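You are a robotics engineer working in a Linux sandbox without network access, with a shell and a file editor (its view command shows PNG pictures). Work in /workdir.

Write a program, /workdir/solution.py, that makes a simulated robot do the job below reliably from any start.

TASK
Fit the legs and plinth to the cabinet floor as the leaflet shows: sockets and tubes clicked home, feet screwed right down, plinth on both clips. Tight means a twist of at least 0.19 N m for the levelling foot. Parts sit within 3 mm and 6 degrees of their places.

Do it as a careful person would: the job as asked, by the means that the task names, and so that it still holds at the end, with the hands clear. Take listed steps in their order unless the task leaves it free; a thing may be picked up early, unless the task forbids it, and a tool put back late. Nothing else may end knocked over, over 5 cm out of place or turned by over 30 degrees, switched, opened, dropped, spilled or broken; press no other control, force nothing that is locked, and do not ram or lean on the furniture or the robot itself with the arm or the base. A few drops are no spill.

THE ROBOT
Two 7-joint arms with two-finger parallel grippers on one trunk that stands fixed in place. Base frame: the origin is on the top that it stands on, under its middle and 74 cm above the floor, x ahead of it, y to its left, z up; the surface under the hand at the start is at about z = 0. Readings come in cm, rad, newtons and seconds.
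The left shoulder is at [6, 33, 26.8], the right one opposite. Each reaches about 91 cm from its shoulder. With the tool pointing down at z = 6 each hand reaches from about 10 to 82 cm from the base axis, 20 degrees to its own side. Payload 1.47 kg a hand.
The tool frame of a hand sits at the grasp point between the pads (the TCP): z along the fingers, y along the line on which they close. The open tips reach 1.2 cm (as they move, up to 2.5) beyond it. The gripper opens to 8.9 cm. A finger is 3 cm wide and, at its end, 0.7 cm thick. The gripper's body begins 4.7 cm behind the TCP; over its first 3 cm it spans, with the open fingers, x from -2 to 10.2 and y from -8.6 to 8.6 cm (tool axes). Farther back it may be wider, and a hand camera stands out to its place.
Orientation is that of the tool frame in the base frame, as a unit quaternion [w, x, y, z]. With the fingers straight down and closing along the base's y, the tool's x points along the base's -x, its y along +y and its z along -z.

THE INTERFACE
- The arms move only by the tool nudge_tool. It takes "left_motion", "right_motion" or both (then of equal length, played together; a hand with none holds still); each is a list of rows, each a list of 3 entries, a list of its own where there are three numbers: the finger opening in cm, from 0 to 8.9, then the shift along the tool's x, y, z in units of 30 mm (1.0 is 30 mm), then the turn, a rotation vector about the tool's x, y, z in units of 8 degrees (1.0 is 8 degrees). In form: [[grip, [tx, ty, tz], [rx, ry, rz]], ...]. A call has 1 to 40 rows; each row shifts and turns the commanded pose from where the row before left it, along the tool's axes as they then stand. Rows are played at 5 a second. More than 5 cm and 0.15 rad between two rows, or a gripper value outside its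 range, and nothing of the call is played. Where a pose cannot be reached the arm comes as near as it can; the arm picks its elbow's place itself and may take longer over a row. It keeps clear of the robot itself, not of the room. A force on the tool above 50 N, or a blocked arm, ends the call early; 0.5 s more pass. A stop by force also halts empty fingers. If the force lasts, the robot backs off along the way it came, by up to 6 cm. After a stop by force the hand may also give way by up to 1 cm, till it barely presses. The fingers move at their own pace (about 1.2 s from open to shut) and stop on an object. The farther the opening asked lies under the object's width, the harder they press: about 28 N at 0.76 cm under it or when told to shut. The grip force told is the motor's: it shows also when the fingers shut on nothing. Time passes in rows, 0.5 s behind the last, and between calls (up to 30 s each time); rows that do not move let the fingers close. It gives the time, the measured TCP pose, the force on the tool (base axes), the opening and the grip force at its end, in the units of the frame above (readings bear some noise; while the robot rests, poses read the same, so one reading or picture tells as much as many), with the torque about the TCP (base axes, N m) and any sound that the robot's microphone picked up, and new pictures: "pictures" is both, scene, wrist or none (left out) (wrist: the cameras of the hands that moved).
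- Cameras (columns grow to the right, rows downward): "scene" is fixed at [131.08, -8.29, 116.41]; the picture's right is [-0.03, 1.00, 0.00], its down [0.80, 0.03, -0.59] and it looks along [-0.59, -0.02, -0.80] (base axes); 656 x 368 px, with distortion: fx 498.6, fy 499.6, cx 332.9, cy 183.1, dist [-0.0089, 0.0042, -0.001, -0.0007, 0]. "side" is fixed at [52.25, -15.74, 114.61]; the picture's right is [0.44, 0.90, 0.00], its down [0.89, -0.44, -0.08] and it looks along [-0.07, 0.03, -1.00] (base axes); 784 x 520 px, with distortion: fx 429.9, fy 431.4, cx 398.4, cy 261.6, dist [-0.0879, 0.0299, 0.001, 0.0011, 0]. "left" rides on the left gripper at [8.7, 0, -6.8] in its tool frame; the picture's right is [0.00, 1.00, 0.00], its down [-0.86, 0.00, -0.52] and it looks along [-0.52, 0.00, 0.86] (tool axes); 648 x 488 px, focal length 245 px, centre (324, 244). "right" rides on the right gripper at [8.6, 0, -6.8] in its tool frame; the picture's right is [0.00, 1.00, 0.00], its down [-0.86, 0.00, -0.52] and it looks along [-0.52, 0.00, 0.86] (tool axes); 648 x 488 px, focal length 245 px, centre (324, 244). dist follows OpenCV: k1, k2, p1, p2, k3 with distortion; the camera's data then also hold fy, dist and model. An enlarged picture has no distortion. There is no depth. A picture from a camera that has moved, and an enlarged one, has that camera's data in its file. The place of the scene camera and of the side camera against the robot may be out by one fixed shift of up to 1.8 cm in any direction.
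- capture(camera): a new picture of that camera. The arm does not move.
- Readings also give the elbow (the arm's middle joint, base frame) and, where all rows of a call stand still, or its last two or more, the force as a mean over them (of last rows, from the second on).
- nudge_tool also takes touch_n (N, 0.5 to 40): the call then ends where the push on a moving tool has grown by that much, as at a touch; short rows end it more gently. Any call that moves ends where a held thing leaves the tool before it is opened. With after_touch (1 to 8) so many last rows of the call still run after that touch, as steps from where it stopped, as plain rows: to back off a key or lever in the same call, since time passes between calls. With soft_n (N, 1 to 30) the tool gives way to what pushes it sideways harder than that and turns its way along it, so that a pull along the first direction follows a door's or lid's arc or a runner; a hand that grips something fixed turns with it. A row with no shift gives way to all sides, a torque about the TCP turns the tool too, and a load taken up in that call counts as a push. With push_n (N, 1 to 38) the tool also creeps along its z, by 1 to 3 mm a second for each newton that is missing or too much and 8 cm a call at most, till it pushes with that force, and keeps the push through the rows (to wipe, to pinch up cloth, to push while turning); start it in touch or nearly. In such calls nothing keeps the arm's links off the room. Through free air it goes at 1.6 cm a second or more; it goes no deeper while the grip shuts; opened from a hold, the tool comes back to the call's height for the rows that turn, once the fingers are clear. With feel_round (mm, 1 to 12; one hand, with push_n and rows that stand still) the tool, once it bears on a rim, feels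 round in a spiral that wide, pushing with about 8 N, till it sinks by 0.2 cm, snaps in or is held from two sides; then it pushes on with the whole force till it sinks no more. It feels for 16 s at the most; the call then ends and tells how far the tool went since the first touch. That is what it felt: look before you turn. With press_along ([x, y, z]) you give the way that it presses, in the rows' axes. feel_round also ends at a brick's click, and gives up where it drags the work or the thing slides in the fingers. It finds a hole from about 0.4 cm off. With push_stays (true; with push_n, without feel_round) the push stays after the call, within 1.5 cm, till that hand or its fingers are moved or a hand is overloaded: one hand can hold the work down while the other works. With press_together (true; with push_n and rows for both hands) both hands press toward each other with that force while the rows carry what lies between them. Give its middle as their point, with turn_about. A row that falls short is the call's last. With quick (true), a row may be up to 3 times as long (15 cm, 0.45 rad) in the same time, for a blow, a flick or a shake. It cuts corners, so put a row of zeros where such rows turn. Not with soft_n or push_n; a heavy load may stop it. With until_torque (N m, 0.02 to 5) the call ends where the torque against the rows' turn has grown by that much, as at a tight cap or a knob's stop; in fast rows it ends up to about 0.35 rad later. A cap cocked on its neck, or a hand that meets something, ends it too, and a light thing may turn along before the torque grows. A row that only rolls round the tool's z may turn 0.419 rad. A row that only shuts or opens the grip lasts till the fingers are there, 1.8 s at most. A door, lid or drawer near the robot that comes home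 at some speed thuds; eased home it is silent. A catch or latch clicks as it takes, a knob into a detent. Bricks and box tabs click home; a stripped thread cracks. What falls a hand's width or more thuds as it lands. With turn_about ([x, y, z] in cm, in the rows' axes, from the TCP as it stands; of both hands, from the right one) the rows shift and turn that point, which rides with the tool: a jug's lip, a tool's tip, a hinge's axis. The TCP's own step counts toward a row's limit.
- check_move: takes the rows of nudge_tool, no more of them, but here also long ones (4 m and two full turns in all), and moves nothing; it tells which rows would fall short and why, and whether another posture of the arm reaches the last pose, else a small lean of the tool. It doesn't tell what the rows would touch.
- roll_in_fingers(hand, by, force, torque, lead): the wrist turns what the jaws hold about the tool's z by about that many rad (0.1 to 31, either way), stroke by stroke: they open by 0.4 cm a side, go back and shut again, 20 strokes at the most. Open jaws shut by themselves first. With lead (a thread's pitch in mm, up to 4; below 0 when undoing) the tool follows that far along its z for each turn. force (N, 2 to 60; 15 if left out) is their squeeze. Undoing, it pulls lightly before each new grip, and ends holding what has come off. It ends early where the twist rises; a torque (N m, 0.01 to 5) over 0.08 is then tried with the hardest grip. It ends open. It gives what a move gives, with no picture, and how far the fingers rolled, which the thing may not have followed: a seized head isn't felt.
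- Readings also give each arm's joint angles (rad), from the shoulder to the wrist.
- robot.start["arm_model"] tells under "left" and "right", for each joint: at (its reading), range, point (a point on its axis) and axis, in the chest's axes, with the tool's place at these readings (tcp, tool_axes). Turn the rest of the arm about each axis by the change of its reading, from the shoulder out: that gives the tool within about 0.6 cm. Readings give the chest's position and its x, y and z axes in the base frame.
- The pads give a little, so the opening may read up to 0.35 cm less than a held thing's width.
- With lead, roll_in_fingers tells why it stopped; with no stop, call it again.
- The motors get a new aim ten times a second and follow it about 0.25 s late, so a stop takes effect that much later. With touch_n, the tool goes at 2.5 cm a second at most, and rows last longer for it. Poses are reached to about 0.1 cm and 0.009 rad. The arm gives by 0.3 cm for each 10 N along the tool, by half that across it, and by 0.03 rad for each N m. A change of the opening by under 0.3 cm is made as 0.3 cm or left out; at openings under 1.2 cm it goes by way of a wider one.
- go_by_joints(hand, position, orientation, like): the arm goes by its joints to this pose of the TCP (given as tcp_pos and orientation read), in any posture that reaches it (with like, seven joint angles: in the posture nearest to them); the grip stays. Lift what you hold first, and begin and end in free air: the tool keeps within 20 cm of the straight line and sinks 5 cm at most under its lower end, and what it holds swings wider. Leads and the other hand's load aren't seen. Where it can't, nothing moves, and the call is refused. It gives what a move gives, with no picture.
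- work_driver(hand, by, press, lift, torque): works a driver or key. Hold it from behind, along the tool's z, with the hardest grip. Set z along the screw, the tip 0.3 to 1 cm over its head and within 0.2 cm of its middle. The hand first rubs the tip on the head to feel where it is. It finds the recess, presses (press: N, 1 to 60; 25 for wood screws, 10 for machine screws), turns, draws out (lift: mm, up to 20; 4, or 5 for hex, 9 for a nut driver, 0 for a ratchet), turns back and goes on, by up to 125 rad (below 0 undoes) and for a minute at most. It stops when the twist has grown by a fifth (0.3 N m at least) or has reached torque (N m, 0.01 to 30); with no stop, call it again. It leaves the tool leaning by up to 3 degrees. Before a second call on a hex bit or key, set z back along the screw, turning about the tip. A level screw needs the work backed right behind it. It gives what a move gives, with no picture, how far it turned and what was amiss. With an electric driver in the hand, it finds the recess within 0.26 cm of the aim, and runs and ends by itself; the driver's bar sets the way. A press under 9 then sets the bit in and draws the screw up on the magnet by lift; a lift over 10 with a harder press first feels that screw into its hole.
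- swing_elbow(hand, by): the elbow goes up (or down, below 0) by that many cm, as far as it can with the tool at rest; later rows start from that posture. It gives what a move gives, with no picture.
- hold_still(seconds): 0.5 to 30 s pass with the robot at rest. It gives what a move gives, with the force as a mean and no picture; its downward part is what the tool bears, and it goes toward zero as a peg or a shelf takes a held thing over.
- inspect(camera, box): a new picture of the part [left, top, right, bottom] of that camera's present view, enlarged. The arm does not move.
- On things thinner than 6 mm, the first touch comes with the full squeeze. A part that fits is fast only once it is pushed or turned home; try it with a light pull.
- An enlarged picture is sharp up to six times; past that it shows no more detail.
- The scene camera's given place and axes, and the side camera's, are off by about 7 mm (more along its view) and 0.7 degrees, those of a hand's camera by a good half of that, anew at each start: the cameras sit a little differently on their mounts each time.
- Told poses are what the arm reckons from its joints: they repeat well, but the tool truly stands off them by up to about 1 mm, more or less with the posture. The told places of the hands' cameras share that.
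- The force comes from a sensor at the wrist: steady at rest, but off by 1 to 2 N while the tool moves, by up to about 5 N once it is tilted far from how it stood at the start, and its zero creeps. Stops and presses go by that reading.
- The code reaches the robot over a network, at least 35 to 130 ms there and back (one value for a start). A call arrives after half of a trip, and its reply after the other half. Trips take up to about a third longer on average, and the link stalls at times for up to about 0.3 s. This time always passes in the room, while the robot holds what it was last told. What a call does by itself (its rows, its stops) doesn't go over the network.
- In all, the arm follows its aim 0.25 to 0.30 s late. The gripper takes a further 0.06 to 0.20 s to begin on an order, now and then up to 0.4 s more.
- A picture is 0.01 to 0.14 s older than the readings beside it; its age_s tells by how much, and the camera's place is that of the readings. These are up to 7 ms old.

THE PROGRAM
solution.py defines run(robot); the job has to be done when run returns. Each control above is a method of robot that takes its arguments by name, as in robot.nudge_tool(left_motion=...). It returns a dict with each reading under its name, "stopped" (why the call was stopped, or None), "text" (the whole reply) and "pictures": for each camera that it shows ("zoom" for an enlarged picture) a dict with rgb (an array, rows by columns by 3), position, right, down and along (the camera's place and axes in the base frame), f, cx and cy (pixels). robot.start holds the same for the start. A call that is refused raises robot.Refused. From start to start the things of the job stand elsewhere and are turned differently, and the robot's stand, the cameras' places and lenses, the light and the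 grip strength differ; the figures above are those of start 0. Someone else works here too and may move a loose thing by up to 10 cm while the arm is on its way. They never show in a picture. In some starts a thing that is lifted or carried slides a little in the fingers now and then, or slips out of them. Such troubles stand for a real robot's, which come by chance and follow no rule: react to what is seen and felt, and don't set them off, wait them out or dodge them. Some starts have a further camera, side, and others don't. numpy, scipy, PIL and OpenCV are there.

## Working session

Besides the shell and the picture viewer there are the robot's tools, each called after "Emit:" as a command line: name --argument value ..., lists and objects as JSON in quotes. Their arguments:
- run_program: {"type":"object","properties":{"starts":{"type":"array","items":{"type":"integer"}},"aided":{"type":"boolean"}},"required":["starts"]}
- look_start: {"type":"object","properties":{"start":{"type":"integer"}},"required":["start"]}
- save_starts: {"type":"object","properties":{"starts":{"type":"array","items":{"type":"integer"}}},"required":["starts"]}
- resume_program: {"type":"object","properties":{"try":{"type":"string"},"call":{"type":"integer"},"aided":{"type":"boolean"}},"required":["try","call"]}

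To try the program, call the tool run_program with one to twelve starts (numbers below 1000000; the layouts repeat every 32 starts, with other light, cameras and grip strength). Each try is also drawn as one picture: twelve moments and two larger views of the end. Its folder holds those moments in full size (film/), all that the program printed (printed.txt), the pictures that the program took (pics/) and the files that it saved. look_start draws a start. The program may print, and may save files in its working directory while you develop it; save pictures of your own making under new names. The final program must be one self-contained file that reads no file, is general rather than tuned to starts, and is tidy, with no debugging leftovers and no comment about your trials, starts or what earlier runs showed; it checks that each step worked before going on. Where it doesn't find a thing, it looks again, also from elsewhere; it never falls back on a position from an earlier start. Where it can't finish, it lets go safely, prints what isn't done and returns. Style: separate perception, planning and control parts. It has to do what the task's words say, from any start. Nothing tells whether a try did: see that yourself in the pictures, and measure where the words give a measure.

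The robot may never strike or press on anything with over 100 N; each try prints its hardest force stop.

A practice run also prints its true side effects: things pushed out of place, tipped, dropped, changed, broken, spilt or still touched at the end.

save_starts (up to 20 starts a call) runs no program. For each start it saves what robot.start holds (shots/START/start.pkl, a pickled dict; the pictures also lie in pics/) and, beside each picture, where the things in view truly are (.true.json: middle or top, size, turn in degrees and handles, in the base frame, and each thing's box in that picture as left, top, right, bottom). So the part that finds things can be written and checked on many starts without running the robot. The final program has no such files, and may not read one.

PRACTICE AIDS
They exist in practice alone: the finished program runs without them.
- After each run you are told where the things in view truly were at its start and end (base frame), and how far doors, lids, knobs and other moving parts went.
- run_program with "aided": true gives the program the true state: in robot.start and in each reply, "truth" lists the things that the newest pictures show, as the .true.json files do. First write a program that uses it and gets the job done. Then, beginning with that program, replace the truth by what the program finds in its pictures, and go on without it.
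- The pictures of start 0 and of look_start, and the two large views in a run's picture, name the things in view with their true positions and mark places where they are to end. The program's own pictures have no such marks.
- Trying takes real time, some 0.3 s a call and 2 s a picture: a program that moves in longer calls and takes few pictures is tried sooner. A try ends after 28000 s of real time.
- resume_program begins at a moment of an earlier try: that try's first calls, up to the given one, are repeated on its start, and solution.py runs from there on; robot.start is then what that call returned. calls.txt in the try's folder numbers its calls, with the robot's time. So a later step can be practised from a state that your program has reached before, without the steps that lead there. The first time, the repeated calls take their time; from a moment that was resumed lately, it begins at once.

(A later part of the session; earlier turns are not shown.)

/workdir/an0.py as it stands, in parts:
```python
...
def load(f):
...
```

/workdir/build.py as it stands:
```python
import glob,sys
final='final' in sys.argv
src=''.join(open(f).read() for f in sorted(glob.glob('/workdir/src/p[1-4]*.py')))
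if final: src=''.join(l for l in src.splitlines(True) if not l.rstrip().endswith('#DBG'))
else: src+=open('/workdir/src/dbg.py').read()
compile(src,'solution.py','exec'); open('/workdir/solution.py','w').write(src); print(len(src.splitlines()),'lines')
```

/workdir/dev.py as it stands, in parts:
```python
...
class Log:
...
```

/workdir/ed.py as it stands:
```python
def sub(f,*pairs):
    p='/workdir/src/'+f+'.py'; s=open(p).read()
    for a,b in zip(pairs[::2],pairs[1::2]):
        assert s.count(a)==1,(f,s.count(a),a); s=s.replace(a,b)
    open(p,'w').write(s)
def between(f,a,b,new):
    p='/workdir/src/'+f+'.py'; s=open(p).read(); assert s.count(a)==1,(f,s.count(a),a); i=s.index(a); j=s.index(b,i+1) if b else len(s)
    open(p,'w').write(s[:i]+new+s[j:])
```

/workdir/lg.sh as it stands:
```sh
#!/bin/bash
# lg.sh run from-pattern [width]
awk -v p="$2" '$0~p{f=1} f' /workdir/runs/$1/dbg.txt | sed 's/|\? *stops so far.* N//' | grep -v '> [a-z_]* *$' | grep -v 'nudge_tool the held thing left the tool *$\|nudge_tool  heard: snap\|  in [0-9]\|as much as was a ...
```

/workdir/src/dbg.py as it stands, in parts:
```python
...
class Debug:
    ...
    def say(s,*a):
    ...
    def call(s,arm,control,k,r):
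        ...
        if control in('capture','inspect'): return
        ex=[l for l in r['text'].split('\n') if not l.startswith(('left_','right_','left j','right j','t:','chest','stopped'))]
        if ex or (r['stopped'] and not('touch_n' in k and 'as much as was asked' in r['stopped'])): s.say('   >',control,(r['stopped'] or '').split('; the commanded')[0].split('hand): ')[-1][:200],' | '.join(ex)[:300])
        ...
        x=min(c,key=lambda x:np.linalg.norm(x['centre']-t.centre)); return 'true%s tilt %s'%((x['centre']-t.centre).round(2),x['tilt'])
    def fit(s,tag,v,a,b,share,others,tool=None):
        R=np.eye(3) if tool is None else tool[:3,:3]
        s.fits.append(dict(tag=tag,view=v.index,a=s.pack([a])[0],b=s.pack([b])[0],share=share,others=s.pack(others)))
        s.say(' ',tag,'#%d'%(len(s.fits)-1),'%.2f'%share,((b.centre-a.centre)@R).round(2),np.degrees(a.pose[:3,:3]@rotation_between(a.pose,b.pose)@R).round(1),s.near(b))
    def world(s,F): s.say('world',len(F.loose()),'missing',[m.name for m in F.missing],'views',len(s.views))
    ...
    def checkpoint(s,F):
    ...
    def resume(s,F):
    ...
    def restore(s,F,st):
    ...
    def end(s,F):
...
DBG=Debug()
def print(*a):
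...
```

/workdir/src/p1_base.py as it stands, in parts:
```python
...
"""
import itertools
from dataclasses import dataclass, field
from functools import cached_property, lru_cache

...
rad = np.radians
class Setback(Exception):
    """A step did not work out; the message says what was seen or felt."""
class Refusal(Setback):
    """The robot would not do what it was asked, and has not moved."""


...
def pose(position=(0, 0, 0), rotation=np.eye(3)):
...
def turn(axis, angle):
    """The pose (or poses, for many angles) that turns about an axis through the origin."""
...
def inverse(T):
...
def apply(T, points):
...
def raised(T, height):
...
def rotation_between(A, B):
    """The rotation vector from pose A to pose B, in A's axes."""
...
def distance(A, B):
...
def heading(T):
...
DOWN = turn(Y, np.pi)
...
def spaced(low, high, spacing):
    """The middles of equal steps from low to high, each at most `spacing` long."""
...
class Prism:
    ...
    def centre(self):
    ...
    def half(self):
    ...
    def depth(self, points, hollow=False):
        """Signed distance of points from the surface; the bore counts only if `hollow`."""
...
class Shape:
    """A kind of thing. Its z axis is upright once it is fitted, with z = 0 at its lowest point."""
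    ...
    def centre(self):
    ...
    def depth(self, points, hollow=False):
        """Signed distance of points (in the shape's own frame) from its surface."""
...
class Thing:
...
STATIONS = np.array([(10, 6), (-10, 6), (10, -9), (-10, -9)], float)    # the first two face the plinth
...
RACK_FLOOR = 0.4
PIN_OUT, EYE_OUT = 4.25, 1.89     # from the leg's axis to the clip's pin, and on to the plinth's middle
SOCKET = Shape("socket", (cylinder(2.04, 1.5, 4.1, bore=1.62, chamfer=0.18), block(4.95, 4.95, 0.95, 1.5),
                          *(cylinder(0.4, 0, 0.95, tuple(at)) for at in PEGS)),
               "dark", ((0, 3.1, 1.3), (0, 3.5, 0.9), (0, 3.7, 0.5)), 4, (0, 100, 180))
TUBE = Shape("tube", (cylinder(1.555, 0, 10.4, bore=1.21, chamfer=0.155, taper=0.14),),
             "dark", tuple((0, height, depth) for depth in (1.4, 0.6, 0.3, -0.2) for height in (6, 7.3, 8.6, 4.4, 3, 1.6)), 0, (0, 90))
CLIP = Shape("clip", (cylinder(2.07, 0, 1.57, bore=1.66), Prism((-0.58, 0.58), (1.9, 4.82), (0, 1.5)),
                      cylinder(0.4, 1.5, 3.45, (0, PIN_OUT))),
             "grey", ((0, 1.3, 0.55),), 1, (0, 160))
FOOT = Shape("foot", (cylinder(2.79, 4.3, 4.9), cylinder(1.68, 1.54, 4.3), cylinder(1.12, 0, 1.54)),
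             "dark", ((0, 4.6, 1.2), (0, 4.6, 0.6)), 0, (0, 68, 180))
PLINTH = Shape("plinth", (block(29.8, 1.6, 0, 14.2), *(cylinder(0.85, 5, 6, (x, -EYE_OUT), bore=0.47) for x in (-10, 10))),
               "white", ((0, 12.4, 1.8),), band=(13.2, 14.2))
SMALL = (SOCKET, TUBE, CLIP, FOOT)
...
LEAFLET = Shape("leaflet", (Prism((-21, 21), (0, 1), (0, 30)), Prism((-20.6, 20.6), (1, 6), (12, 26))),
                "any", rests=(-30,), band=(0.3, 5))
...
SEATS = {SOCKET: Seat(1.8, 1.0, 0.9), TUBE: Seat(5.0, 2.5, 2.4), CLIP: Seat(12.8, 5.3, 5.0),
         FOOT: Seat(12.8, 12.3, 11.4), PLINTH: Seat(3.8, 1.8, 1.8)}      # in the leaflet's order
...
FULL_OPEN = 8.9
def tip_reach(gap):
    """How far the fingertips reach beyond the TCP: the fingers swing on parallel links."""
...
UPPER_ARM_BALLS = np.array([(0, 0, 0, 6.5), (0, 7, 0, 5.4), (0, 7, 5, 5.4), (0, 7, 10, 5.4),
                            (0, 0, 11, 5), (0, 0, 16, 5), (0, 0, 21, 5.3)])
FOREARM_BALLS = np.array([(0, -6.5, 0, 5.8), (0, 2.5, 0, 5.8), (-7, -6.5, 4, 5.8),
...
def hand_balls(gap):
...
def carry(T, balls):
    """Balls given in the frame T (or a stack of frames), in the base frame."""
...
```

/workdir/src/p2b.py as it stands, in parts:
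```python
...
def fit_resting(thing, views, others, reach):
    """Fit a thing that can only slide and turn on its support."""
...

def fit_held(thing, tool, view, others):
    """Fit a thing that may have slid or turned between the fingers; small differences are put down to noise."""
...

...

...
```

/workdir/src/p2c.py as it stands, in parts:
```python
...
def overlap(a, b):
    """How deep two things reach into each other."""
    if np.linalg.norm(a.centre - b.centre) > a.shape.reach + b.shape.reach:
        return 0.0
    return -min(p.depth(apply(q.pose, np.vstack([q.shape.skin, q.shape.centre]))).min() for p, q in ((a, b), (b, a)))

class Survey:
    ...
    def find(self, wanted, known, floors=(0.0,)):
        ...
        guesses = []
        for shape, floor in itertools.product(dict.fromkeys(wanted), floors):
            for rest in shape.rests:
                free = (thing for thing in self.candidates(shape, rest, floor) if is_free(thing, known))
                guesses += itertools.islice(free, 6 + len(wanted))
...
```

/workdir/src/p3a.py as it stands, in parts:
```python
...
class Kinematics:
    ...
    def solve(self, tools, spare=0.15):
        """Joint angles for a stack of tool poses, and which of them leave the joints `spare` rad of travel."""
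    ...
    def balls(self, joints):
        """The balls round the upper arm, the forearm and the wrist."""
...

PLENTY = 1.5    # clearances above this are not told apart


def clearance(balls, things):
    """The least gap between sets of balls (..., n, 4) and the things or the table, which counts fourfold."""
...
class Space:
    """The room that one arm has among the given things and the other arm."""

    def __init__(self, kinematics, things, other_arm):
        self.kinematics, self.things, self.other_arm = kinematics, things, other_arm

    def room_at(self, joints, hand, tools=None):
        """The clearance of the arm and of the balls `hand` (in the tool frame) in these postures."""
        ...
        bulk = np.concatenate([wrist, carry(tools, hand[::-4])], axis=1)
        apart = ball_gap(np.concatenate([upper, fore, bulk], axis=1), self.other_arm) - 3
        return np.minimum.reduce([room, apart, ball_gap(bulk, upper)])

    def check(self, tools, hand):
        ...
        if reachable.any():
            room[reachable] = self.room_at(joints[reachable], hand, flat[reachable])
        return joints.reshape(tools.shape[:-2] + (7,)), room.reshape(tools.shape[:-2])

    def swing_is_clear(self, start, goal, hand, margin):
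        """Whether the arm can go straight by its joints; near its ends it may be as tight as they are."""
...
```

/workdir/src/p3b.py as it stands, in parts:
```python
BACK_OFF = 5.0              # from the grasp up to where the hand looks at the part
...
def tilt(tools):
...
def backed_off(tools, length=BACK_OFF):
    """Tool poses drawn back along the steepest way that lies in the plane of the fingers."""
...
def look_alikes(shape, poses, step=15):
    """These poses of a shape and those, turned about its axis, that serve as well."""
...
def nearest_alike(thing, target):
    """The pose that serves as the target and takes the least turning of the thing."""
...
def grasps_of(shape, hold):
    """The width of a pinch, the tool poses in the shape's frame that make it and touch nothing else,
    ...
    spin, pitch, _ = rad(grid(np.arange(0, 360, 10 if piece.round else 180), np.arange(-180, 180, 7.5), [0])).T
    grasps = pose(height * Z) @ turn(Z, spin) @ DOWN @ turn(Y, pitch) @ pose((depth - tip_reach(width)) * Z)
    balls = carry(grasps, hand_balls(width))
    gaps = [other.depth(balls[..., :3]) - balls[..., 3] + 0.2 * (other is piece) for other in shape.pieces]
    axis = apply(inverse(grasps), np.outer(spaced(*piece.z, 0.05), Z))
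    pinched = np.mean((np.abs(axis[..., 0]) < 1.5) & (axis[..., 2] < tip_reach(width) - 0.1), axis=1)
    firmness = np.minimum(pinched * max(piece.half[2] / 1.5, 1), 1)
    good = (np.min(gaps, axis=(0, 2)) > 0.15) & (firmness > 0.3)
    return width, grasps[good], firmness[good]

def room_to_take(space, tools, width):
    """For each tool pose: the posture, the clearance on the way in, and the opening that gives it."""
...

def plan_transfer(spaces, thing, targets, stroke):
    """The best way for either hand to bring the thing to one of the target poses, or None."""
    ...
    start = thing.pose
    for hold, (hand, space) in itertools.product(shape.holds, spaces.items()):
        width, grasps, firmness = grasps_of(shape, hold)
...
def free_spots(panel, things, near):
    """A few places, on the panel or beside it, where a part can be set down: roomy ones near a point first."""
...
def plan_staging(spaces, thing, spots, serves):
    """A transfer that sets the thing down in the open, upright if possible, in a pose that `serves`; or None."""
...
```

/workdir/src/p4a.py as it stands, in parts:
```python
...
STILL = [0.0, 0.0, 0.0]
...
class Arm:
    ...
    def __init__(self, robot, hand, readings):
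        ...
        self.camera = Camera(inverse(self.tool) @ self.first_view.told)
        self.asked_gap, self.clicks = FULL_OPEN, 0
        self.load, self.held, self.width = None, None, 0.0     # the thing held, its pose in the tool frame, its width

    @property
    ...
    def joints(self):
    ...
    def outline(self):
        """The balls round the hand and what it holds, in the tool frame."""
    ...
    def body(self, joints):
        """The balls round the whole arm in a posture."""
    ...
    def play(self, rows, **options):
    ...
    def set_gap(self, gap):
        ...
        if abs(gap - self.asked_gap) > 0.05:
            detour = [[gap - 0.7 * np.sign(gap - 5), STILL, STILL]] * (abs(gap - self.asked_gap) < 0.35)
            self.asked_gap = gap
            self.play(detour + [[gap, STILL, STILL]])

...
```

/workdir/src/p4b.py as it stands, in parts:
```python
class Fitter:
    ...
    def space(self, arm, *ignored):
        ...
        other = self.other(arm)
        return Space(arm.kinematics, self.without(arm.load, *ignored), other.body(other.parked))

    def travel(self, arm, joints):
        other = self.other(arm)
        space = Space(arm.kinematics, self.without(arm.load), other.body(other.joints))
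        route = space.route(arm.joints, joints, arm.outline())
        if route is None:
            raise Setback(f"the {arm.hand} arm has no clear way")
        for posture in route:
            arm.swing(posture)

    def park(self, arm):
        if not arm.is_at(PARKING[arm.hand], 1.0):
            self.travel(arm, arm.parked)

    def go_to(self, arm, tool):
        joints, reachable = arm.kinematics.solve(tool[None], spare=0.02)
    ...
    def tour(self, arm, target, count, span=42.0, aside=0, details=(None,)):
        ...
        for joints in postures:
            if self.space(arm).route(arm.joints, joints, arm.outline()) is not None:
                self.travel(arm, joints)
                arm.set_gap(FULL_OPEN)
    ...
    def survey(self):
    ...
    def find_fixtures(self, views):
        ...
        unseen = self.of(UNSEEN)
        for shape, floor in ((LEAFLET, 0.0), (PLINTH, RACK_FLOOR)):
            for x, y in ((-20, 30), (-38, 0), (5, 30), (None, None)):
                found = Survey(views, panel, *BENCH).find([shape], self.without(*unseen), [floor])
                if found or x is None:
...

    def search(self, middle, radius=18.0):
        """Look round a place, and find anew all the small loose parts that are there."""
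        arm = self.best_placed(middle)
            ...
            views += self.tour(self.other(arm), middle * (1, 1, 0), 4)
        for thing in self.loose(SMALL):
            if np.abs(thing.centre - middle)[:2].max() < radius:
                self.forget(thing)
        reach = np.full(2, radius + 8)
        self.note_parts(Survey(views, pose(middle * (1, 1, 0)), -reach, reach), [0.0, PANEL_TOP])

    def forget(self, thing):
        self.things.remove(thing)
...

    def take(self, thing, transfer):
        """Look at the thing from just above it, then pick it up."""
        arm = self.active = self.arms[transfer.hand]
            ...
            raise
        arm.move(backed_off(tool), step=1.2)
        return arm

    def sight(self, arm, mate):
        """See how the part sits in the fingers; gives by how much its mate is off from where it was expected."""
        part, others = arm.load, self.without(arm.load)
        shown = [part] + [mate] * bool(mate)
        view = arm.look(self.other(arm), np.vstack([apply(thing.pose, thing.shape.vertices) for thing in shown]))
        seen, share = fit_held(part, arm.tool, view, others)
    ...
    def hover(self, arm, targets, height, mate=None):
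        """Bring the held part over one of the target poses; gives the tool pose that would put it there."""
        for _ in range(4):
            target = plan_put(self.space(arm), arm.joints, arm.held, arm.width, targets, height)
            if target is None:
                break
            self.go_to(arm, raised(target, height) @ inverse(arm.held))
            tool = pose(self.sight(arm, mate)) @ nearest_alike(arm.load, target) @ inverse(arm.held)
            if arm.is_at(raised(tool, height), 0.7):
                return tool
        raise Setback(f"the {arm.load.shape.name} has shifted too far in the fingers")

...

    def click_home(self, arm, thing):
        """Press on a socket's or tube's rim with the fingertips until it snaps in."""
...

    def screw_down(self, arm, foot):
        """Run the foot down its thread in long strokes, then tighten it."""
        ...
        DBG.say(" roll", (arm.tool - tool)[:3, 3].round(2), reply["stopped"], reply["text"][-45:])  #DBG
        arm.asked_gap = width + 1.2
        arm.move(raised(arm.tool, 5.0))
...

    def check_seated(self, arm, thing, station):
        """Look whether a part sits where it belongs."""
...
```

View /workdir/tmp/m.png

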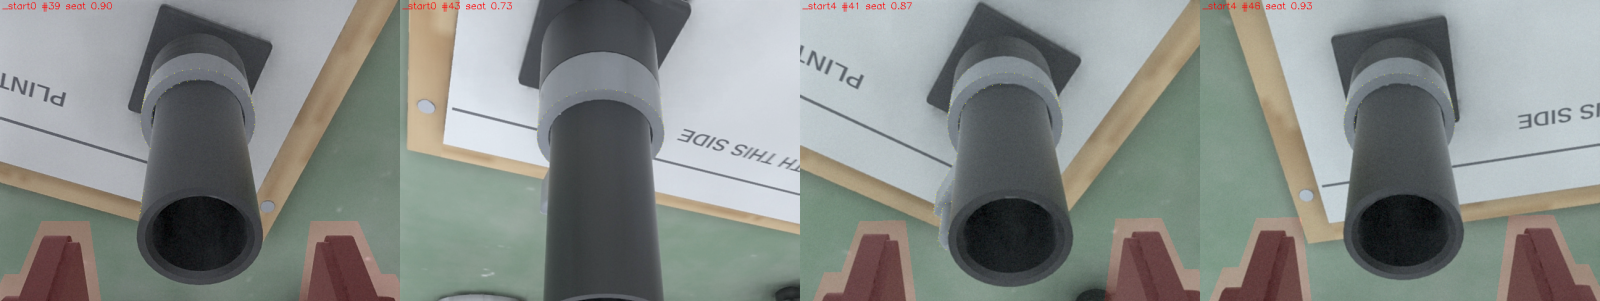

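```bash
cd /workdir && cp -r src tmp/src_ctx4 && python3 - <<'E'
from ed import *
sub('p1_base','''                            (0, 0, 11, 5), (0, 0, 16, 5), (0, 0, 21, 5.3)])''','''                            (0, 0, 7.5, 6.2), (0, 0, 11, 6.2), (0, 0, 16, 6), (0, 0, 21, 5.6)])''')
sub('p3a','''    """The room that one arm has among the given things and the other arm."""

    def __init__(self, kinematics, things, other_arm):
        self.kinematics, self.things, self.other_arm = kinematics, things, other_arm
''','''    """The room that one arm has among the given things and the other arm; `barred` postures are no goals."""

    def __init__(self, kinematics, things, other_arm, barred=()):
        self.kinematics, self.things, self.other_arm, self.barred = kinematics, things, other_arm, barred
''','self.other_arm) - 3\n','self.other_arm) - ARMS_APART\n',
'''            room[reachable] = self.room_at(joints[reachable], hand, flat[reachable])
''','''            room[reachable] = self.room_at(joints[reachable], hand, flat[reachable])
        for posture in self.barred:
            room[np.all(np.abs(joints - posture) < (0.15,) * 6 + (0.8,), axis=1)] = -PLENTY
''','''PLENTY = 1.5    # clearances above this are not told apart
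''','''PLENTY = 1.5        # clearances above this are not told apart
ARMS_APART = 8.2    # the robot keeps its arms this far from each other
''')
sub('p4a','''        self.asked_gap, self.clicks = FULL_OPEN, 0
''','''        self.asked_gap, self.clicks = FULL_OPEN, 0
        self.barred = []        # postures that the arm could not get to
''','''            detour = [[gap - 0.7 * np.sign(gap - 5), STILL, STILL]] * (abs(gap - self.asked_gap) < 0.35)
            self.asked_gap = gap
            self.play(detour + [[gap, STILL, STILL]])''','''            detour = [gap + (0.7 if gap < 5 else -0.7)] if abs(gap - self.asked_gap) < 0.35 else []
            self.asked_gap = gap
            self.play([[opening, STILL, STILL] for opening in detour + [gap]])''')
sub('p4b','other.body(other.parked))','other.body(other.parked), arm.barred)','arm.asked_gap = width + 1.2','arm.asked_gap = float(width + 1.2)')
sub('dbg',"'chest','stopped'))]","'chest','stopped','stops so far'))]")
E
cat tmp/pl.py; cat > tmp/pl2.py <<'E'
exec(open('/workdir/dev.py').read())
d=sys.argv[1]; L=Log(d)
class R: start=st.start(int(d.split('start')[1])%32)
exec(open('src/dbg.py').read()); F=Fitter(R); P=builtins.print
DBG.restore(F,L.d['cps'][int(sys.argv[2])]); step=F.next_step(); shape,station=step; seat=SEATS[shape]
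targets=look_alikes(shape,F.place_of(shape,station,'right',seat.rest))
for t in F.loose([shape]):
    tr=plan_transfer(F.spaces(t),t,targets,seat.stroke)
    if not tr:
        sp=F.spaces(t); tr=plan_staging(sp,t,free_spots(F.panels['right'],F.without(t),t.centre),lambda there: plan_transfer(sp,there,targets,seat.stroke)); P('stage')
    P(t.centre, tr and (tr.hand,tr.dbg,np.degrees(tilt(t.pose@tr.grasp)),F.arms[tr.hand].kinematics.solve((t.pose@tr.grasp)[None])[0]))
E
python3 tmp/pl2.py 016_start4 224
```

```text
exec(open('dev.py').read())
FLIP=pose(2*TUBE.centre)@turn(X,np.pi)
for s in map(int,sys.argv[1:]):
    flip=s>=100; s%=100
    S=st.start(s); K={h:Kinematics(S['arm_model'][h],np.array(S['chest position'])) for h in HANDS}
    T=[t for t in truths(st.truth(s)) if t.shape is not PANEL]; b=[t for t in T if t.shape is PLINTH][0]
    P=pose([b.centre[0]-28.85,b.centre[1]+29.1,0])@turn(Z,rad(135)); b.pose=P@pose([-40,.18,.4])@turn(Z,-np.pi/2)
    for t in T:
        if t.shape is TUBE and lean(t.pose)>1 and not flip: t.pose=t.pose@FLIP
    T=[t for t in T if t.shape is not SOCKET]+[Thing(SOCKET,P@pose([*x,.9])) for x in STATIONS]
    T+=[Thing(PANEL,P),Thing(RACK,raised(b.pose,-.4)),Thing(BEYOND,P),Thing(MAST,pose()),Thing(COLUMN,pose([6,-33,0])),Thing(COLUMN,pose([6,33,0])),Thing(LEAFLET,P@pose([-22,41,0])@LEAFLET.lying(-30))]
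    ob={h:np.vstack([*K[h].balls(K[h].solve(PARKING[h][None])[0][0]),carry(PARKING[h],PALM_BALLS[-9:])]) for h in HANDS}
    def spaces(t): return {h:Space(K[h],[x for x in T if x is not t],ob[HANDS[1-HANDS.index(h)]]) for h in HANDS[::-1]}
    out=[];t0=time.time()
    def say(t,p,tag=''): 
        a,c=np.degrees(tilt(t.pose@p.grasp)),np.degrees(tilt(p.target@p.grasp))
        out.append(tag+p.hand[0].upper()+'(%d/%d d%.1f r%s)'%(a+.5,c+.5,p.dbg[0][2],p.dbg[1][:4]))
    loose=[t for t in T if t.shape is TUBE]
    for st_ in sorted(STATIONS,key=lambda x:-x[0]):
        if not loose: break
        tg=look_alikes(TUBE,P@pose([*st_,2.5]))
        pl=[(plan_transfer(spaces(t),t,tg,5.5),t) for t in loose]
        pl=[p for p in pl if p[0]]
        if pl: p,t=max(pl,key=lambda p:p[0].merit); say(t,p)
        else:
            for t in loose:
                p=plan_staging(spaces(t),t,free_spots(P,[x for x in T if x is not t],t.centre),lambda n:plan_transfer(spaces(t),n,tg,5.5))
                if p: break
            if p: say(t,p,'STAGE%s%d'%(apply(inverse(P),apply(p.target,TUBE.centre))[:2].round().astype(int).tolist(),np.degrees(lean(p.target))+.5)); t.pose=p.target; say(t,plan_transfer(spaces(t),t,tg,5.5),'>')
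            else: out.append('FAIL %d,%d'%tuple(t.centre[:2]))
        t.pose=tg[0]; loose.remove(t)
    print(s,*out,'%.0fs'%(time.time()-t0),flush=True)
stage
[ 84.17 -18.37   1.55] None
stage
[ 72.33 -23.5    1.55] ('right', ((0, 3, 0.3), '0.88 1.50'), np.float64(0.0), array([[ 0.12,  0.84,  0.  ,  1.36, -0.  ,  0.94, -0.63]]))
```

```bash
cd /workdir && cat > tmp/pl3.py <<'E'
exec(open('/workdir/dev.py').read())
d=sys.argv[1]; L=Log(d)
class R: start=st.start(int(d.split('start')[1])%32)
exec(open('src/dbg.py').read()); F=Fitter(R); P=builtins.print
DBG.restore(F,L.d['cps'][int(sys.argv[2])])
t=max(F.loose([TUBE]),key=lambda t:t.centre[0]); arm=F.arms['right']; leaf=F.of(LEAFLET)[0]
rows=[]
for hold in TUBE.holds:
    w,g,f=grasps_of(TUBE,hold); T=t.pose@g; k=tilt(T)<rad(75); T=T[k]
    q,room,op=room_to_take(F.space(arm,t,leaf),T,w)
    q2,room2,op=room_to_take(F.space(arm,t,leaf,*F.of(TUBE)),T,w)
    U=arm.kinematics.balls(q)[0]; lg=(leaf.depth(U[...,:3].reshape(-1,3)).reshape(U.shape[:2])-U[...,3]).min(1)
    for i in np.flatnonzero(room2>.12): rows.append((round(lg[i],2),hold,round(room[i],2),round(room2[i],2),T[i,:3,2].round(2),q[i]))
rows.sort(key=lambda r:-r[0])
for r in rows[:400:25]: P(*r)
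P()
for r in [r for r in rows if r[2]>.12][:30:5]: P(*r)
E
python3 tmp/pl3.py 016_start4 224; python3 - <<'E'
exec(open('/workdir/dev.py').read())
seen={}
for d in sorted(glob.glob('runs/*/dbg.pkl')):
    n=d.split('/')[1]
    try: L=Log(n)
    except Exception as e: continue
    T=dict(L.d['end']['things'])
    if 'leaflet' in T: seen[n.split('start')[1]]=(apply(T['leaflet'],[21,0,30]).round(1),T['panel'][:2,3].round(1),np.degrees(heading(T['leaflet'])).round())
for k,v in seen.items(): print(k,*v)
for s in [0,1]+list(range(3,20)):
    c=[t['centre'] for t in st.truth(s) if 'tube' in t['name'] or 'foot' in t['name']]
    c=np.array(c)[:,:2]-(6,-33); r=np.hypot(*c.T); i=np.argsort(-r)[:2]; print(s,[(int(r[j]),round(float(np.arctan2(c[j,1],c[j,0])),2)) for j in i],end=' ')
E
```

```text
0.01 (0, 1.6, 0.3) 0.23 0.23 [ 0.4  -0.31 -0.87] [ 0.25  1.09  0.    1.05 -0.61  0.76  2.88]

0.01 (0, 1.6, 0.3) 0.23 0.23 [ 0.4  -0.31 -0.87] [ 0.25  1.09  0.    1.05 -0.61  0.76  2.88]
-0.72 (0, 4.4, 0.3) 0.25 0.25 [ 0.4  -0.31 -0.87] [ 0.28  1.23  0.    0.8  -0.56  0.87 -0.32]
0 [  7.5 -42.5  26.5] [ 40.4 -11.2] 135.0
1 [ 12.8 -47.1  26.5] [44.  -7.8] 145.0
13 [  7.3 -50.1  26.5] [ 40.4 -11.2] 145.0
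11 [ 23.6 -36.5  26.5] [47.5 -4. ] 135.0
14 [ 12.7 -42.7  26.5] [ 40.4 -11.2] 124.0
16 [ 15.3 -38.6  26.5] [40.4 -4.2] 128.0
4 [ 16.7 -33.8  26.5] [47.6 -4.1] 133.0
5 [ 20.4 -47.6  26.5] [ 40.4 -11.1] 132.0
6 [ 15.  -37.4  26.5] [43.9 -7.7] 128.0
0 [(75, -0.11), (72, 0.13)] 1 [(74, 0.17), (67, 0.25)] 3 [(67, -0.16), (63, 0.22)] 4 [(79, 0.19), (71, 0.39)] 5 [(70, 0.11), (69, -0.16)] 6 [(73, 0.17), (67, 0.07)] 7 [(70, 0.29), (70, 0.38)] 8 [(80, 0.19), (74, 0.25)] 9 [(78, 0.22), (73, 0.32)] 10 [(80, -0.07), (78, 0.2)] 11 [(72, 0.39), (71, 0.29)] 12 [(66, 0.22), (61, 0.42)] 13 [(67, 0.12), (63, 0.03)] 14 [(67, 0.16), (61, 0.31)] 15 [(75, 0.19), (68, 0.33)] 16 [(70, 0.2), (66, 0.36)] 17 [(63, 0.02), (61, 0.26)] 18 [(75, 0.23), (71, 0.36)] 19 [(69, 0.14), (65, -0.33)] 
```

```bash
cd /workdir && cat >> tmp/pl3.py <<'E'
P(len(rows)); hold=(0,1.6,0.3); w,g,f=grasps_of(TUBE,hold); T=t.pose@g; T=T[(tilt(T)<rad(65))&(np.abs(T[:,2,1])<.4)]
q,ok=arm.kinematics.solve(T); T,q=T[ok],q[ok]
for a,b in list(zip(T,q))[::3]:
    B=carry(a,hand_balls(w+.5)); U=arm.kinematics.balls(b)[0]
    c={x.shape.name:float(clearance(B,[x])) for x in F.without(t)}; k=min(c,key=c.get)
    P(a[:3,2],b,'tab %.1f'%clearance(B,[]),k,'%.1f'%c[k],'leaf %.1f'%(leaf.depth(U[:,:3])-U[:,3]).min())
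E
python3 tmp/pl3.py 016_start4 224 | tail -22
```

```text
0.01 (0, 1.6, 0.3) 0.23 0.23 [ 0.4  -0.31 -0.87] [ 0.25  1.09  0.    1.05 -0.61  0.76  2.88]
-0.72 (0, 4.4, 0.3) 0.25 0.25 [ 0.4  -0.31 -0.87] [ 0.28  1.23  0.    0.8  -0.56  0.87 -0.32]
8
[ 0.66  0.58 -0.47] [0.04 0.99 0.   1.41 1.89 0.63 0.42] tab -16.6 mast -16.6 leaf 0.2
[ 0.46  0.74 -0.49] [-0.05  1.1  -0.    1.2   1.46  0.87  1.22] tab -17.1 mast -17.1 leaf -0.9
[ 0.57  0.56 -0.6 ] [0.05 0.99 0.   1.35 1.54 0.56 0.9 ] tab -10.1 mast -10.1 leaf 0.2
[ 0.32  0.76 -0.57] [-0.07  1.2  -0.    0.99  1.19  0.99  1.61] tab -9.9 mast -9.9 leaf -1.8
[ 0.43  0.56 -0.71] [0.04 1.03 0.   1.24 1.13 0.64 1.39] tab -3.0 plinth -4.0 leaf -0.1
[ 0.48  0.4  -0.78] [0.11 0.98 0.   1.33 0.98 0.43 1.45] tab 0.0 plinth -2.4 leaf 0.4
[ 0.42  0.3  -0.85] [0.12 0.98 0.   1.29 0.62 0.45 1.79] tab 0.6 plinth -2.1 leaf 0.3
[ 0.36  0.2  -0.91] [0.12 1.01 0.   1.2  0.31 0.55 2.08] tab 1.2 plinth -2.1 leaf 0.1
[ 0.29  0.1  -0.95] [0.14 1.07 0.   1.05 0.09 0.71 2.29] tab 1.5 plinth -1.9 leaf -0.3
[ 0.27 -0.21 -0.94] [ 0.23  1.19  0.    0.81 -0.33  0.94  2.63] tab 1.5 plinth -0.7 leaf -0.8
[ 0.22 -0.   -0.98] [ 0.16  1.2   0.    0.78 -0.05  0.95 -0.74] tab 1.5 plinth -1.8 leaf -1.2
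[ 0.36  0.2  -0.91] [ 0.12  1.01  0.    1.2   0.31  0.55 -1.06] tab 1.2 plinth -2.1 leaf 0.1
[ 0.31  0.4  -0.87] [ 0.07  1.07  0.    1.1   0.61  0.71 -1.26] tab 1.5 plinth -3.7 leaf -0.4
[ 0.37  0.48 -0.79] [ 0.05  1.04  0.    1.19  0.87  0.65 -1.5 ] tab 1.5 plinth -3.8 leaf -0.2
[ 0.53  0.48 -0.7 ] [ 0.09  0.98  0.    1.34  1.29  0.47 -2.  ] tab -0.5 plinth -2.7 leaf 0.3
[ 0.24  0.71 -0.66] [-0.06  1.25 -0.    0.84  0.99  1.04 -1.35] tab -1.9 plinth -3.9 leaf -2.4
[ 0.49  0.63 -0.61] [ 0.01  1.03  0.    1.27  1.37  0.69 -1.97] tab 0.8 plinth -4.2 leaf -0.2
[ 0.66  0.58 -0.47] [ 0.04  0.99  0.    1.41  1.89  0.63 -2.72] tab -2.6 mast -2.6 leaf 0.2
[ 0.46  0.74 -0.49] [-0.05  1.1  -0.    1.2   1.46  0.87 -1.92] tab -1.2 plinth -5.7 leaf -0.9
```

```bash
cd /workdir && python3 - <<'E'
from ed import *
sub('p1_base','(0, 0, 7.5, 6.2), (0, 0, 11, 6.2), (0, 0, 16, 6), (0, 0, 21, 5.6)','(0, 0, 8, 5.8), (0, 0, 11, 5.8), (0, 0, 15, 5.9), (0, 0, 20, 5.9)',
'''import itertools
''','''import itertools
from contextlib import suppress
''',
'''FOOT = Shape("foot"''','''BY_THE_PIN = (2, 2.6, 0.5), (2, 2.6, 0.1)
FOOT = Shape("foot"''')
sub('p3b','''    grasps = pose(height * Z) @ turn(Z, spin) @ DOWN @ turn(Y, pitch) @ pose((depth - tip_reach(width)) * Z)
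''','''    root = piece.centre * (1, 1, 0)
    grasps = pose(root + height * Z) @ turn(Z, spin) @ DOWN @ turn(Y, pitch) @ pose((depth - tip_reach(width)) * Z)
''','np.outer(spaced(*piece.z, 0.05), Z))','root + np.outer(spaced(*piece.z, 0.05), Z))',
'''    good = (np.min(gaps, axis=(0, 2)) > 0.15) & (firmness > 0.3)
''','''    in_sight = grasps[:, :3, 0] @ root >= 0.5 * np.linalg.norm(root)
    good = (np.min(gaps, axis=(0, 2)) > 0.15) & (firmness > 0.3) & in_sight
''','def plan_transfer(spaces, thing, targets, stroke):','def plan_transfer(spaces, thing, targets, stroke, holds=None):',
'itertools.product(shape.holds, spaces.items())','itertools.product(holds or shape.holds, spaces.items())')
sub('p2c','''    """How deep two things reach into each other."""
    if np.linalg.norm(a.centre - b.centre) > a.shape.reach + b.shape.reach:
        return 0.0
''','''    """How deep two things reach into each other; below 0 if they are apart."""
    if np.linalg.norm(a.centre - b.centre) > a.shape.reach + b.shape.reach + 2:
        return -2.0
''','''        for shape, floor in itertools.product(dict.fromkeys(wanted), floors):
            for rest in shape.rests:
''','''        for shape in dict.fromkeys(wanted):
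            for rest, floor in itertools.product(shape.rests, [*floors] + [RACK_FLOOR] * (shape is PLINTH)):
''')
sub('p2b','''def fit_held(''','''def fit_turned(thing, views, others):
    """Fit a thing that may have been turned anyhow about its own axis."""
    fits = [fit_resting(thing, views, others, 0.5)]
    pin = Shape("pin", thing.shape.pieces[1:])
    guesses = thing.pose @ turn(Z, rad(np.arange(0, 360, 15)))
    fits = [fit_resting(Thing(thing.shape, guess), views, others, 0.5) for guess in guesses]
    return max(fits, key=lambda fit: fit[1])


def fit_held(''') if 0 else 0
between('p4b','    def travel(','    def park(','''    def travel(self, arm, joints):
        other = self.other(arm)
        space = Space(arm.kinematics, self.without(arm.load), other.body(other.joints))
        route = space.route(arm.joints, joints, arm.outline())
        try:
            if route is None:
                raise Refusal(f"the {arm.hand} arm has no clear way")
            for posture in route:
                arm.swing(posture)
        except Refusal:
            arm.barred.append(joints)
            raise

''')
sub('p1_base','"""The robot would not do what it was asked, and has not moved."""','"""A move cannot be made, and has not been begun."""')
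sub('p4b','''            if self.space(arm).route(arm.joints, joints, arm.outline()) is not None:
''','''            with suppress(Refusal):
''','''        for shape, floor in ((LEAFLET, 0.0), (PLINTH, RACK_FLOOR)):''','''        for shape, floors in ((LEAFLET, [0.0]), (PLINTH, [])):''','self.without(*unseen), [floor])','self.without(*unseen), floors)',
'''    def search(self, middle, radius=18.0):
        """Look round a place, and find anew all the small loose parts that are there."""''','''    def search(self, middle, shapes=SMALL, radius=18.0):
        """Look round a place, and find anew all the loose parts of these shapes that are there."""''','''        for thing in self.loose(SMALL):
            if np.abs''','''        for thing in self.loose(shapes):
            if np.abs''',
'''    def take(self, thing, transfer):
        """Look at the thing from just above it, then pick it up."""''','''    def seize(self, thing, transfer):
        """Look at the thing from just above it, then close the fingers on it."""''',
'''        arm.move(backed_off(tool), step=1.2)
        return arm
''','''        return arm

    def take(self, thing, transfer):
        arm = self.seize(thing, transfer)
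        arm.move(backed_off(arm.tool), step=1.2)
        return arm
''',
'''            self.go_to(arm, raised(target, height) @ inverse(arm.held))
            tool = pose(self.sight(arm, mate)) @ nearest_alike(arm.load, target) @ inverse(arm.held)
            if arm.is_at(raised(tool, height), 0.7):
                return tool
        raise Setback(f"the {arm.load.shape.name} has shifted too far in the fingers")''','''            with suppress(Refusal):
                self.go_to(arm, raised(target, height) @ inverse(arm.held))
                tool = pose(self.sight(arm, mate)) @ nearest_alike(arm.load, target) @ inverse(arm.held)
                if arm.is_at(raised(tool, height), 0.7):
                    return tool
        raise Setback(f"the {arm.load.shape.name} cannot be brought to its place as it is held")''',
'''        for _ in range(4):
            plans = [(thing, transfer) for thing in self.loose([shape])
                     if (transfer := plan_transfer(self.spaces(thing), thing, targets, seat.stroke))]
''','''        for thing in self.loose(SMALL):
            if overlap(thing, Thing(shape, targets[0])) > -1.0:
                self.stage(thing, lambda there: overlap(there, Thing(shape, targets[0])) < -1.5)
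        for _ in range(4):
            plans = [(thing, transfer) for thing in self.loose([shape])
                     if (transfer := plan_transfer(self.spaces(thing), thing, targets, seat.stroke))]
''')
between('p4b','    def click_home(','    def screw_down(','''    def reject(self, thing, complaint):
        """A part does not sit as it should: count it as loose again, and as one to be looked for."""
        self.placed = {step: part for step, part in self.placed.items() if part is not thing}
        self.doubted = [thing]
        raise Setback(f"the {thing.shape.name} {complaint}")

    def click_home(self, arm, thing):
        """Press on a socket's or tube's rim with the fingertips until it snaps in."""
        wall = thing.shape.pieces[0]
        tool = self.go_over(arm, thing, round(wall.half[0] + wall.bore - 0.8, 1), 1.0)
        on_rim = arm.move(raised(tool, -1.6), step=0.3, touch=4) and arm.is_at(raised(tool, -1.0), 0.6)
        z0 = arm.tool[2, 3]  #DBG
        for force in (30, 38):
            if on_rim and not arm.clicks:
                arm.push(force, soft_n=2)
                DBG.say(" press", force, arm.clicks, round(z0 - tool[2, 3], 2), round(arm.tool[2, 3] - tool[2, 3], 2))  #DBG
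        if on_rim and not arm.clicks:
            arm.move(raised(arm.tool, -0.25), step=0.04, touch=6)
        arm.move(raised(tool, 2.0))
        if not arm.clicks:
            self.reject(thing, "did not click")

''')
between('p4b','    def check_seated(',None,'''    def measure(self, arm, things):
        """Look closely at fitted parts from several sides, and note just where they sit."""
        outlines = [apply(thing.pose, thing.shape.vertices) for thing in things]
        views = self.tour(arm, np.mean([thing.centre for thing in things], axis=0), 3, span=28.0, details=outlines)
        for n, thing in enumerate(things):
            turns = (0, 12, -12, 25, -25, 40, -40) if thing.shape is CLIP else (0,)
            fits = [fit_resting(Thing(thing.shape, guess), views[n::len(things)], self.without(thing), 0.6)
                    for guess in thing.pose @ turn(Z, rad(turns))]
            seen, share = max(fits, key=lambda fit: fit[1])
            for view in views[n::len(things)]: DBG.fit("meas", view, thing, seen, share, self.without(thing), self.panels[arm.hand], view is not views[n])  #DBG
            if share < 0.5:
                self.reject(thing, "is not where it was put")
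            thing.pose = seen.pose

    def aim_clip(self, station):
        """Turn a clip by its pin until that points straight at the plinth's side."""
        arm, clip = self.arms["right"], self.placed[CLIP, station]
        for allowed in rad([1.5, 2.0, 3.0]):
            self.measure(arm, [clip])
            goal = self.place_of(CLIP, station, arm.hand, SEATS[CLIP].home)
            if abs(rotation_between(clip.pose, goal)[2]) < allowed:
                return
            if transfer := plan_transfer(self.spaces(clip), clip, goal[None], BACK_OFF, BY_THE_PIN):
                turner = self.seize(clip, transfer)
                turner.settle(clip.pose @ turn(Z, rotation_between(clip.pose, goal)[2]) @ transfer.grasp)
                self.let_go(turner)
                clip.pose, self.doubted = goal, []
        raise Setback("a clip's pin does not point at the plinth's side")

    def check_seated(self, arm, thing):
        """Look whether a part stands where it was fastened."""
        view = arm.look(self.other(arm), apply(thing.pose, thing.shape.vertices))
        seen, share = fit_resting(thing, [view], self.without(thing), 0.6)
        DBG.fit("seat", view, thing, seen, share, self.without(thing))  #DBG
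        if share < 0.5 or distance(seen.pose, thing.pose) > 0.4:
            self.measure(arm, [thing])

    def check_plinth(self, arm, plinth):
        """Look whether both pins stand in the plinth's eyes."""
        clips = [self.placed[CLIP, n] for n in range(2)]
        self.measure(arm, [plinth, *clips])
        for clip, x in zip(clips, STATIONS[:, 0]):
            DBG.say(" pin-eye", (apply(clip.pose, PIN_OUT * Y) - apply(plinth.pose, [x, -EYE_OUT, 0])).round(2))  #DBG
            if np.linalg.norm((apply(clip.pose, PIN_OUT * Y) - apply(plinth.pose, [x, -EYE_OUT, 0]))[:2]) > 0.7:
                self.reject(plinth, "is not on both pins")

    def fit(self, shape, station):
        """One step of the leaflet: bring a part, fasten it and check it."""
        if (shape, station) not in self.placed:
            for number in range(2 * (shape is PLINTH)):
                self.aim_clip(number)
            self.bring(shape, station)
        arm, thing = self.active, self.placed[shape, station]
        if shape in (SOCKET, TUBE) and not arm.clicks:
            self.click_home(arm, thing)
        elif shape is FOOT:
            self.screw_down(arm, thing)
        thing.pose[2, 3] = SEATS[shape].home
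        if shape is CLIP:
            self.aim_clip(station)
        elif shape is PLINTH:
            self.check_plinth(arm, thing)
        else:
            self.check_seated(arm, thing)

    # ---- the whole job

    def recover(self):
        """After a setback: put down what is held, and look again for what may have moved."""
        if self.active.load in self.placed.values():
            self.let_go(self.active)
        elif self.active.load:
            self.put_aside(self.active)
        while self.doubted:
            thing = self.doubted.pop()
            if thing in self.loose(SMALL):
                self.forget(thing)
                self.search(thing.centre)
            elif thing in self.loose():
                self.search(thing.centre, SEATS)

    def next_step(self):
        """The next step in the leaflet's order; stations far from the parts come first."""
        shape = self.to_do[0][0]
        parts = [thing.pose for thing in self.loose([shape])]
        return max((step for step in self.to_do if step[0] is shape),
                   key=lambda step: sum(distance(self.place_of(*step, "right", 0), part) for part in parts))

    def work(self):
        DBG.resume(self)  #DBG
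        self.survey()
        while self.to_do:
            DBG.checkpoint(self)  #DBG
            step = self.next_step()
            for attempts_left in range(7, -1, -1):
                try:
                    self.recover()
                    self.fit(*step)
                    break
                except Setback as setback:
                    if not attempts_left:
                        raise
                    print(f"Trying again: {setback}.")
            self.to_do.remove(step)

    def withdraw(self):
        """Set down gently whatever is still held, and take both hands away from the work."""
        for arm in (self.active, self.other(self.active)):
            with suppress(Setback):
                if arm.load:
                    arm.move(raised(arm.tool, -arm.tool[2, 3]), step=0.5, touch=4)
            with suppress(Setback):
                if arm.load:
                    self.let_go(arm)
            with suppress(Setback):
                self.park(arm)


def run(robot):
    fitter = Fitter(robot)
    try:
        fitter.work()
    except Setback as setback:
        print(f"Giving up: {setback}.")
        print("Not done:", ", ".join(f"{shape.name} {station + 1}" for shape, station in fitter.to_do))
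    finally:
        DBG.end(fitter)  #DBG
        fitter.withdraw()
''')
sub('dbg',"others,tool=None):","others,tool=None,quiet=False):","        s.say(' ',tag,","        quiet or s.say(' ',tag,")
E
python3 build.py; echo "016_start0 320" > tmp/resume.txt
```

```text
1831 lines
```

Emit:
resume_program --try "016_start0" --call 320 --aided true

```text
start 0: the program ran to its end; ended at 1037 s after 302 calls; force stops 0; side effects: none; picture: runs/021_start0/film.png
truly, at the start (base frame, cm): plinth clip middle [31.6, 12.2, 1.9], turned 56.0 degrees; plinth clip middle [6.9, 20.8, 1.9], turned 22.0 degrees; plinth board middle [69.3, -40.3, 7.5], turned 45.0 degrees; leg socket middle [25.5, 8.0, 2.1], turned 120.0 degrees; leg tube middle [62.4, -15.9, 1.5], turned -58.0 degrees; levelling foot middle [55.1, -37.9, 2.5], turned -31.0 degrees; leg socket middle [22.2, 16.4, 2.1], turned 148.0 degrees; leg tube middle [78.2, -23.3, 1.5], turned 26.0 degrees; levelling foot middle [43.2, -41.1, 2.5], turned -39.0 degrees; leg socket middle [15.4, -4.1, 2.1], turned -165.0 degrees; leg tube middle [60.2, -22.5, 1.5], turned -3.0 degrees; levelling foot middle [33.4, -39.0, 2.5], turned -162.0 degrees; leg socket middle [10.0, 8.7, 2.1], turned -42.0 degrees; leg tube middle [67.9, -29.9, 1.5], turned 29.0 degrees; levelling foot middle [80.7, -41.4, 2.5], turned -132.0 degrees; cabinet floor panel middle [40.4, -11.2, 0.9], turned 135.0 degrees
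truly, at the end (base frame, cm): plinth clip middle [42.2, -23.4, 6.9], turned 133.0 degrees; plinth clip middle [28.1, -9.2, 6.9], turned 132.0 degrees; plinth board middle [69.3, -40.3, 7.5], turned 45.0 degrees; leg socket middle [39.8, 2.3, 3.0], turned 135.0 degrees; leg tube middle [53.9, -11.9, 7.6], turned -145.0 degrees; levelling foot middle [39.8, 2.3, 13.9], turned -23.0 degrees; leg socket middle [53.9, -11.9, 3.0], turned 135.0 degrees; leg tube middle [29.1, -8.3, 7.6], turned -20.0 degrees; levelling foot middle [29.1, -8.3, 13.9], turned -42.0 degrees; leg socket middle [43.2, -22.5, 3.0], turned 135.0 degrees; leg tube middle [43.2, -22.5, 7.6], turned 45.0 degrees; levelling foot middle [53.9, -11.9, 13.9], turned -154.0 degrees; leg socket middle [29.1, -8.3, 3.0], turned -45.0 degrees; leg tube middle [39.8, 2.3, 7.6], turned 104.0 degrees; levelling foot middle [43.2, -22.5, 13.9], turned -40.0 degrees; cabinet leaflet middle [26.1, -53.7, 13.3], turned 135.0 degrees
Trying again: the right arm has no clear way.
Trying again: the right arm has no clear way.
Trying again: a clip's pin does not point at the plinth's side.
Trying again: a clip's pin does not point at the plinth's side.
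Trying again: a clip's pin does not point at the plinth's side.
Trying again: a clip's pin does not point at the plinth's side.
Trying again: a clip's pin does not point at the plinth's side.
Giving up: the right arm has no clear way.
Not done: plinth 1
```

```bash
cd /workdir && ./lg.sh 021_start0 CHECKPOINT 130| grep -v 'steady\|stroke \| roll \|mate\|pre #'; python3 - <<'E'
exec(open('/workdir/dev.py').read())
L=Log('021_start0'); print([i for i,f in enumerate(L.fits) if f['tag']=='meas'])
E
```

```text
322 t0 CHECKPOINT foot
322 t0 take foot [55.1 -37.9 2.4] right ((0, 4.6, 1.2), '1.00 1.50') [0. 0.]
333 t551 held #1 0.59 [0. 0. 0.] [0. 0. 0.] true[-0.11 -0.04 0.12] tilt 1
337 t556 enter 12.25 False
362 t615 > roll_in_fingers the twist at the wrist rose to the torque asked for fingers rolled: 2.391 | strokes: 3
364 t616 seat #3 0.86 [0.08 0.03 0.] [0. 0. 0.] true[0. 0.03 0.05] tilt 0
364 t616 CHECKPOINT foot
364 t616 take foot [43.2 -41.1 2.4] right ((0, 4.6, 1.2), '1.00 1.50') [0. 0.]
375 t631 held #5 0.64 [0. 0. 0.] [0. 0. 0.] true[0.02 0.05 -0.05] tilt 0
379 t636 enter 12.48 True
404 t694 > roll_in_fingers the twist at the wrist rose to the torque asked for fingers rolled: 2.74 | strokes: 3
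406 t696 seat #7 0.90 [0.04 0.06 0.] [0. 0. 0.] true[-0.05 0.01 0.05] tilt 0
406 t696 CHECKPOINT foot
406 t696 take foot [33.4 -39.1 2.4] right ((0, 4.6, 1.2), '1.00 1.50') [0. 0.]
415 t708 held #9 0.73 [0. 0. 0.] [0. 0. 0.] true[0.03 0.05 -0.01] tilt 0
419 t714 enter 12.35 True
446 t774 > roll_in_fingers the twist at the wrist rose to the torque asked for fingers rolled: 2.496 | strokes: 3
448 t776 seat #11 0.82 [0.06 -0.04 0.] [0. 0. 0.] true[-0.02 0.04 0.05] tilt 0
448 t776 CHECKPOINT foot
448 t776 take foot [80.7 -41.5 2.4] right ((0, 4.6, 1.2), '1.00 1.50') [15. 15.]
459 t792 held #13 0.84 [0. 0. 0.] [0. 0. 0.] true[0.03 0.01 -0.03] tilt 1
463 t798 enter 12.34 True
487 t855 > roll_in_fingers the twist at the wrist rose to the torque asked for fingers rolled: 2.478 | strokes: 3
489 t856 seat #15 0.85 [-0. 0. 0.] [0. 0. 0.] true[-0.05 0. 0.05] tilt 0
489 t856 CHECKPOINT plinth
496 t867 meas #16 0.62 [0.1 -0.08 0.] [0. 0. -3.5] true[-0.01 0.01 0.18] tilt 0
496 t867 take clip [28.1 -9.2 6.7] right ((2, 2.6, 0.1), '0.50 0.55') [30. 30.]
497 t870 Trying again: the right arm has no clear way.
504 t878 meas #19 0.69 [0.02 0.04 0.] [0. 0. -0.4] true[0.03 0.02 0.18] tilt 0
504 t878 take clip [28.1 -9.2 6.7] right ((2, 2.6, 0.1), '0.25 0.38') [23. 22.]
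505 t880 Trying again: the right arm has no clear way.
512 t889 meas #22 0.73 [0. -0.01 0.] [0. 0. 0.2] true[0.03 0.01 0.18] tilt 0
518 t895 meas #25 0.61 [0.01 -0.01 0.] [0. 0. -0.2] true[0.03 0. 0.18] tilt 0
524 t905 meas #28 0.59 [-0. -0.01 -0.] [0. 0. 0.4] true[0.01 -0. 0.18] tilt 0
524 t905 Trying again: a clip's pin does not point at the plinth's side.
530 t911 meas #31 0.67 [-0. 0.02 -0.] [0. 0. -0.8] true[0.03 0.01 0.18] tilt 0
536 t921 meas #34 0.56 [-0.02 -0.03 0.] [0. 0. 0.5] true[0. 0.01 0.18] tilt 0
542 t927 meas #37 0.66 [0. 0.02 0.] [0. 0. 0.2] true[0.01 0.02 0.18] tilt 0
542 t927 Trying again: a clip's pin does not point at the plinth's side.
548 t934 meas #40 0.69 [0. -0. 0.] [0. 0. -0.5] true[0.01 0.02 0.18] tilt 0
554 t940 meas #43 0.61 [0. 0. 0.] [0. 0. -0.6] true[0.02 0.02 0.18] tilt 0
560 t950 meas #46 0.59 [-0.01 -0.03 0.] [0. 0. 1.2] true[-0.01 0. 0.18] tilt 0
560 t950 Trying again: a clip's pin does not point at the plinth's side.
566 t958 meas #49 0.62 [0.01 0.01 -0.] [0. 0. 0.3] true[-0. 0. 0.18] tilt 0
572 t967 meas #52 0.57 [-0.05 -0.02 0.] [0. 0. 0.4] true[-0.05 0.02 0.18] tilt 0
578 t975 meas #55 0.56 [0.03 0.03 -0.] [0. 0. -0.6] true[-0.01 0.02 0.18] tilt 0
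578 t975 Trying again: a clip's pin does not point at the plinth's side.
584 t983 meas #58 0.69 [-0.02 0.02 0.] [0. 0. 0.3] true[-0.01 0.05 0.18] tilt 0
590 t991 meas #61 0.60 [0.04 -0.02 0.] [0. 0. -0.3] true[-0. 0. 0.18] tilt 0
596 t1000 meas #64 0.65 [-0.01 -0.01 0.] [0. 0. 0.3] true[-0.02 0. 0.18] tilt 0
596 t1000 Trying again: a clip's pin does not point at the plinth's side.
602 t1007 meas #67 0.73 [-0.01 0.05 -0.] [0. 0. -0.3] true[0.01 0.04 0.18] tilt 0
608 t1013 meas #70 0.72 [-0.01 0. 0.] [0. 0. 0.2] true[0. 0.05 0.18] tilt 0
614 t1020 meas #73 0.66 [-0.01 0. 0.] [0. 0. 0.2] true[-0. 0.05 0.18] tilt 0
620 t1030 meas #76 0.67 [0.13 -0.04 0.] [0. 0. -2.3] true[-0.01 -0.05 0.18] tilt 0
620 t1030 take clip [42.2 -23.4 6.7] right ((2, 2.6, 0.5), '1.00 0.79') [15. 15.]
621 t1032 Giving up: the right arm has no clear way.
621 t1032 Not done: plinth 1
621 t1032 END
[16, 17, 18, 19, 20, 21, 22, 23, 24, 25, 26, 27, 28, 29, 30, 31, 32, 33, 34, 35, 36, 37, 38, 39, 40, 41, 42, 43, 44, 45, 46, 47, 48, 49, 50, 51, 52, 53, 54, 55, 56, 57, 58, 59, 60, 61, 62, 63, 64, 65, 66, 67, 68, 69, 70, 71, 72, 73, 74, 75, 76, 77, 78]
```

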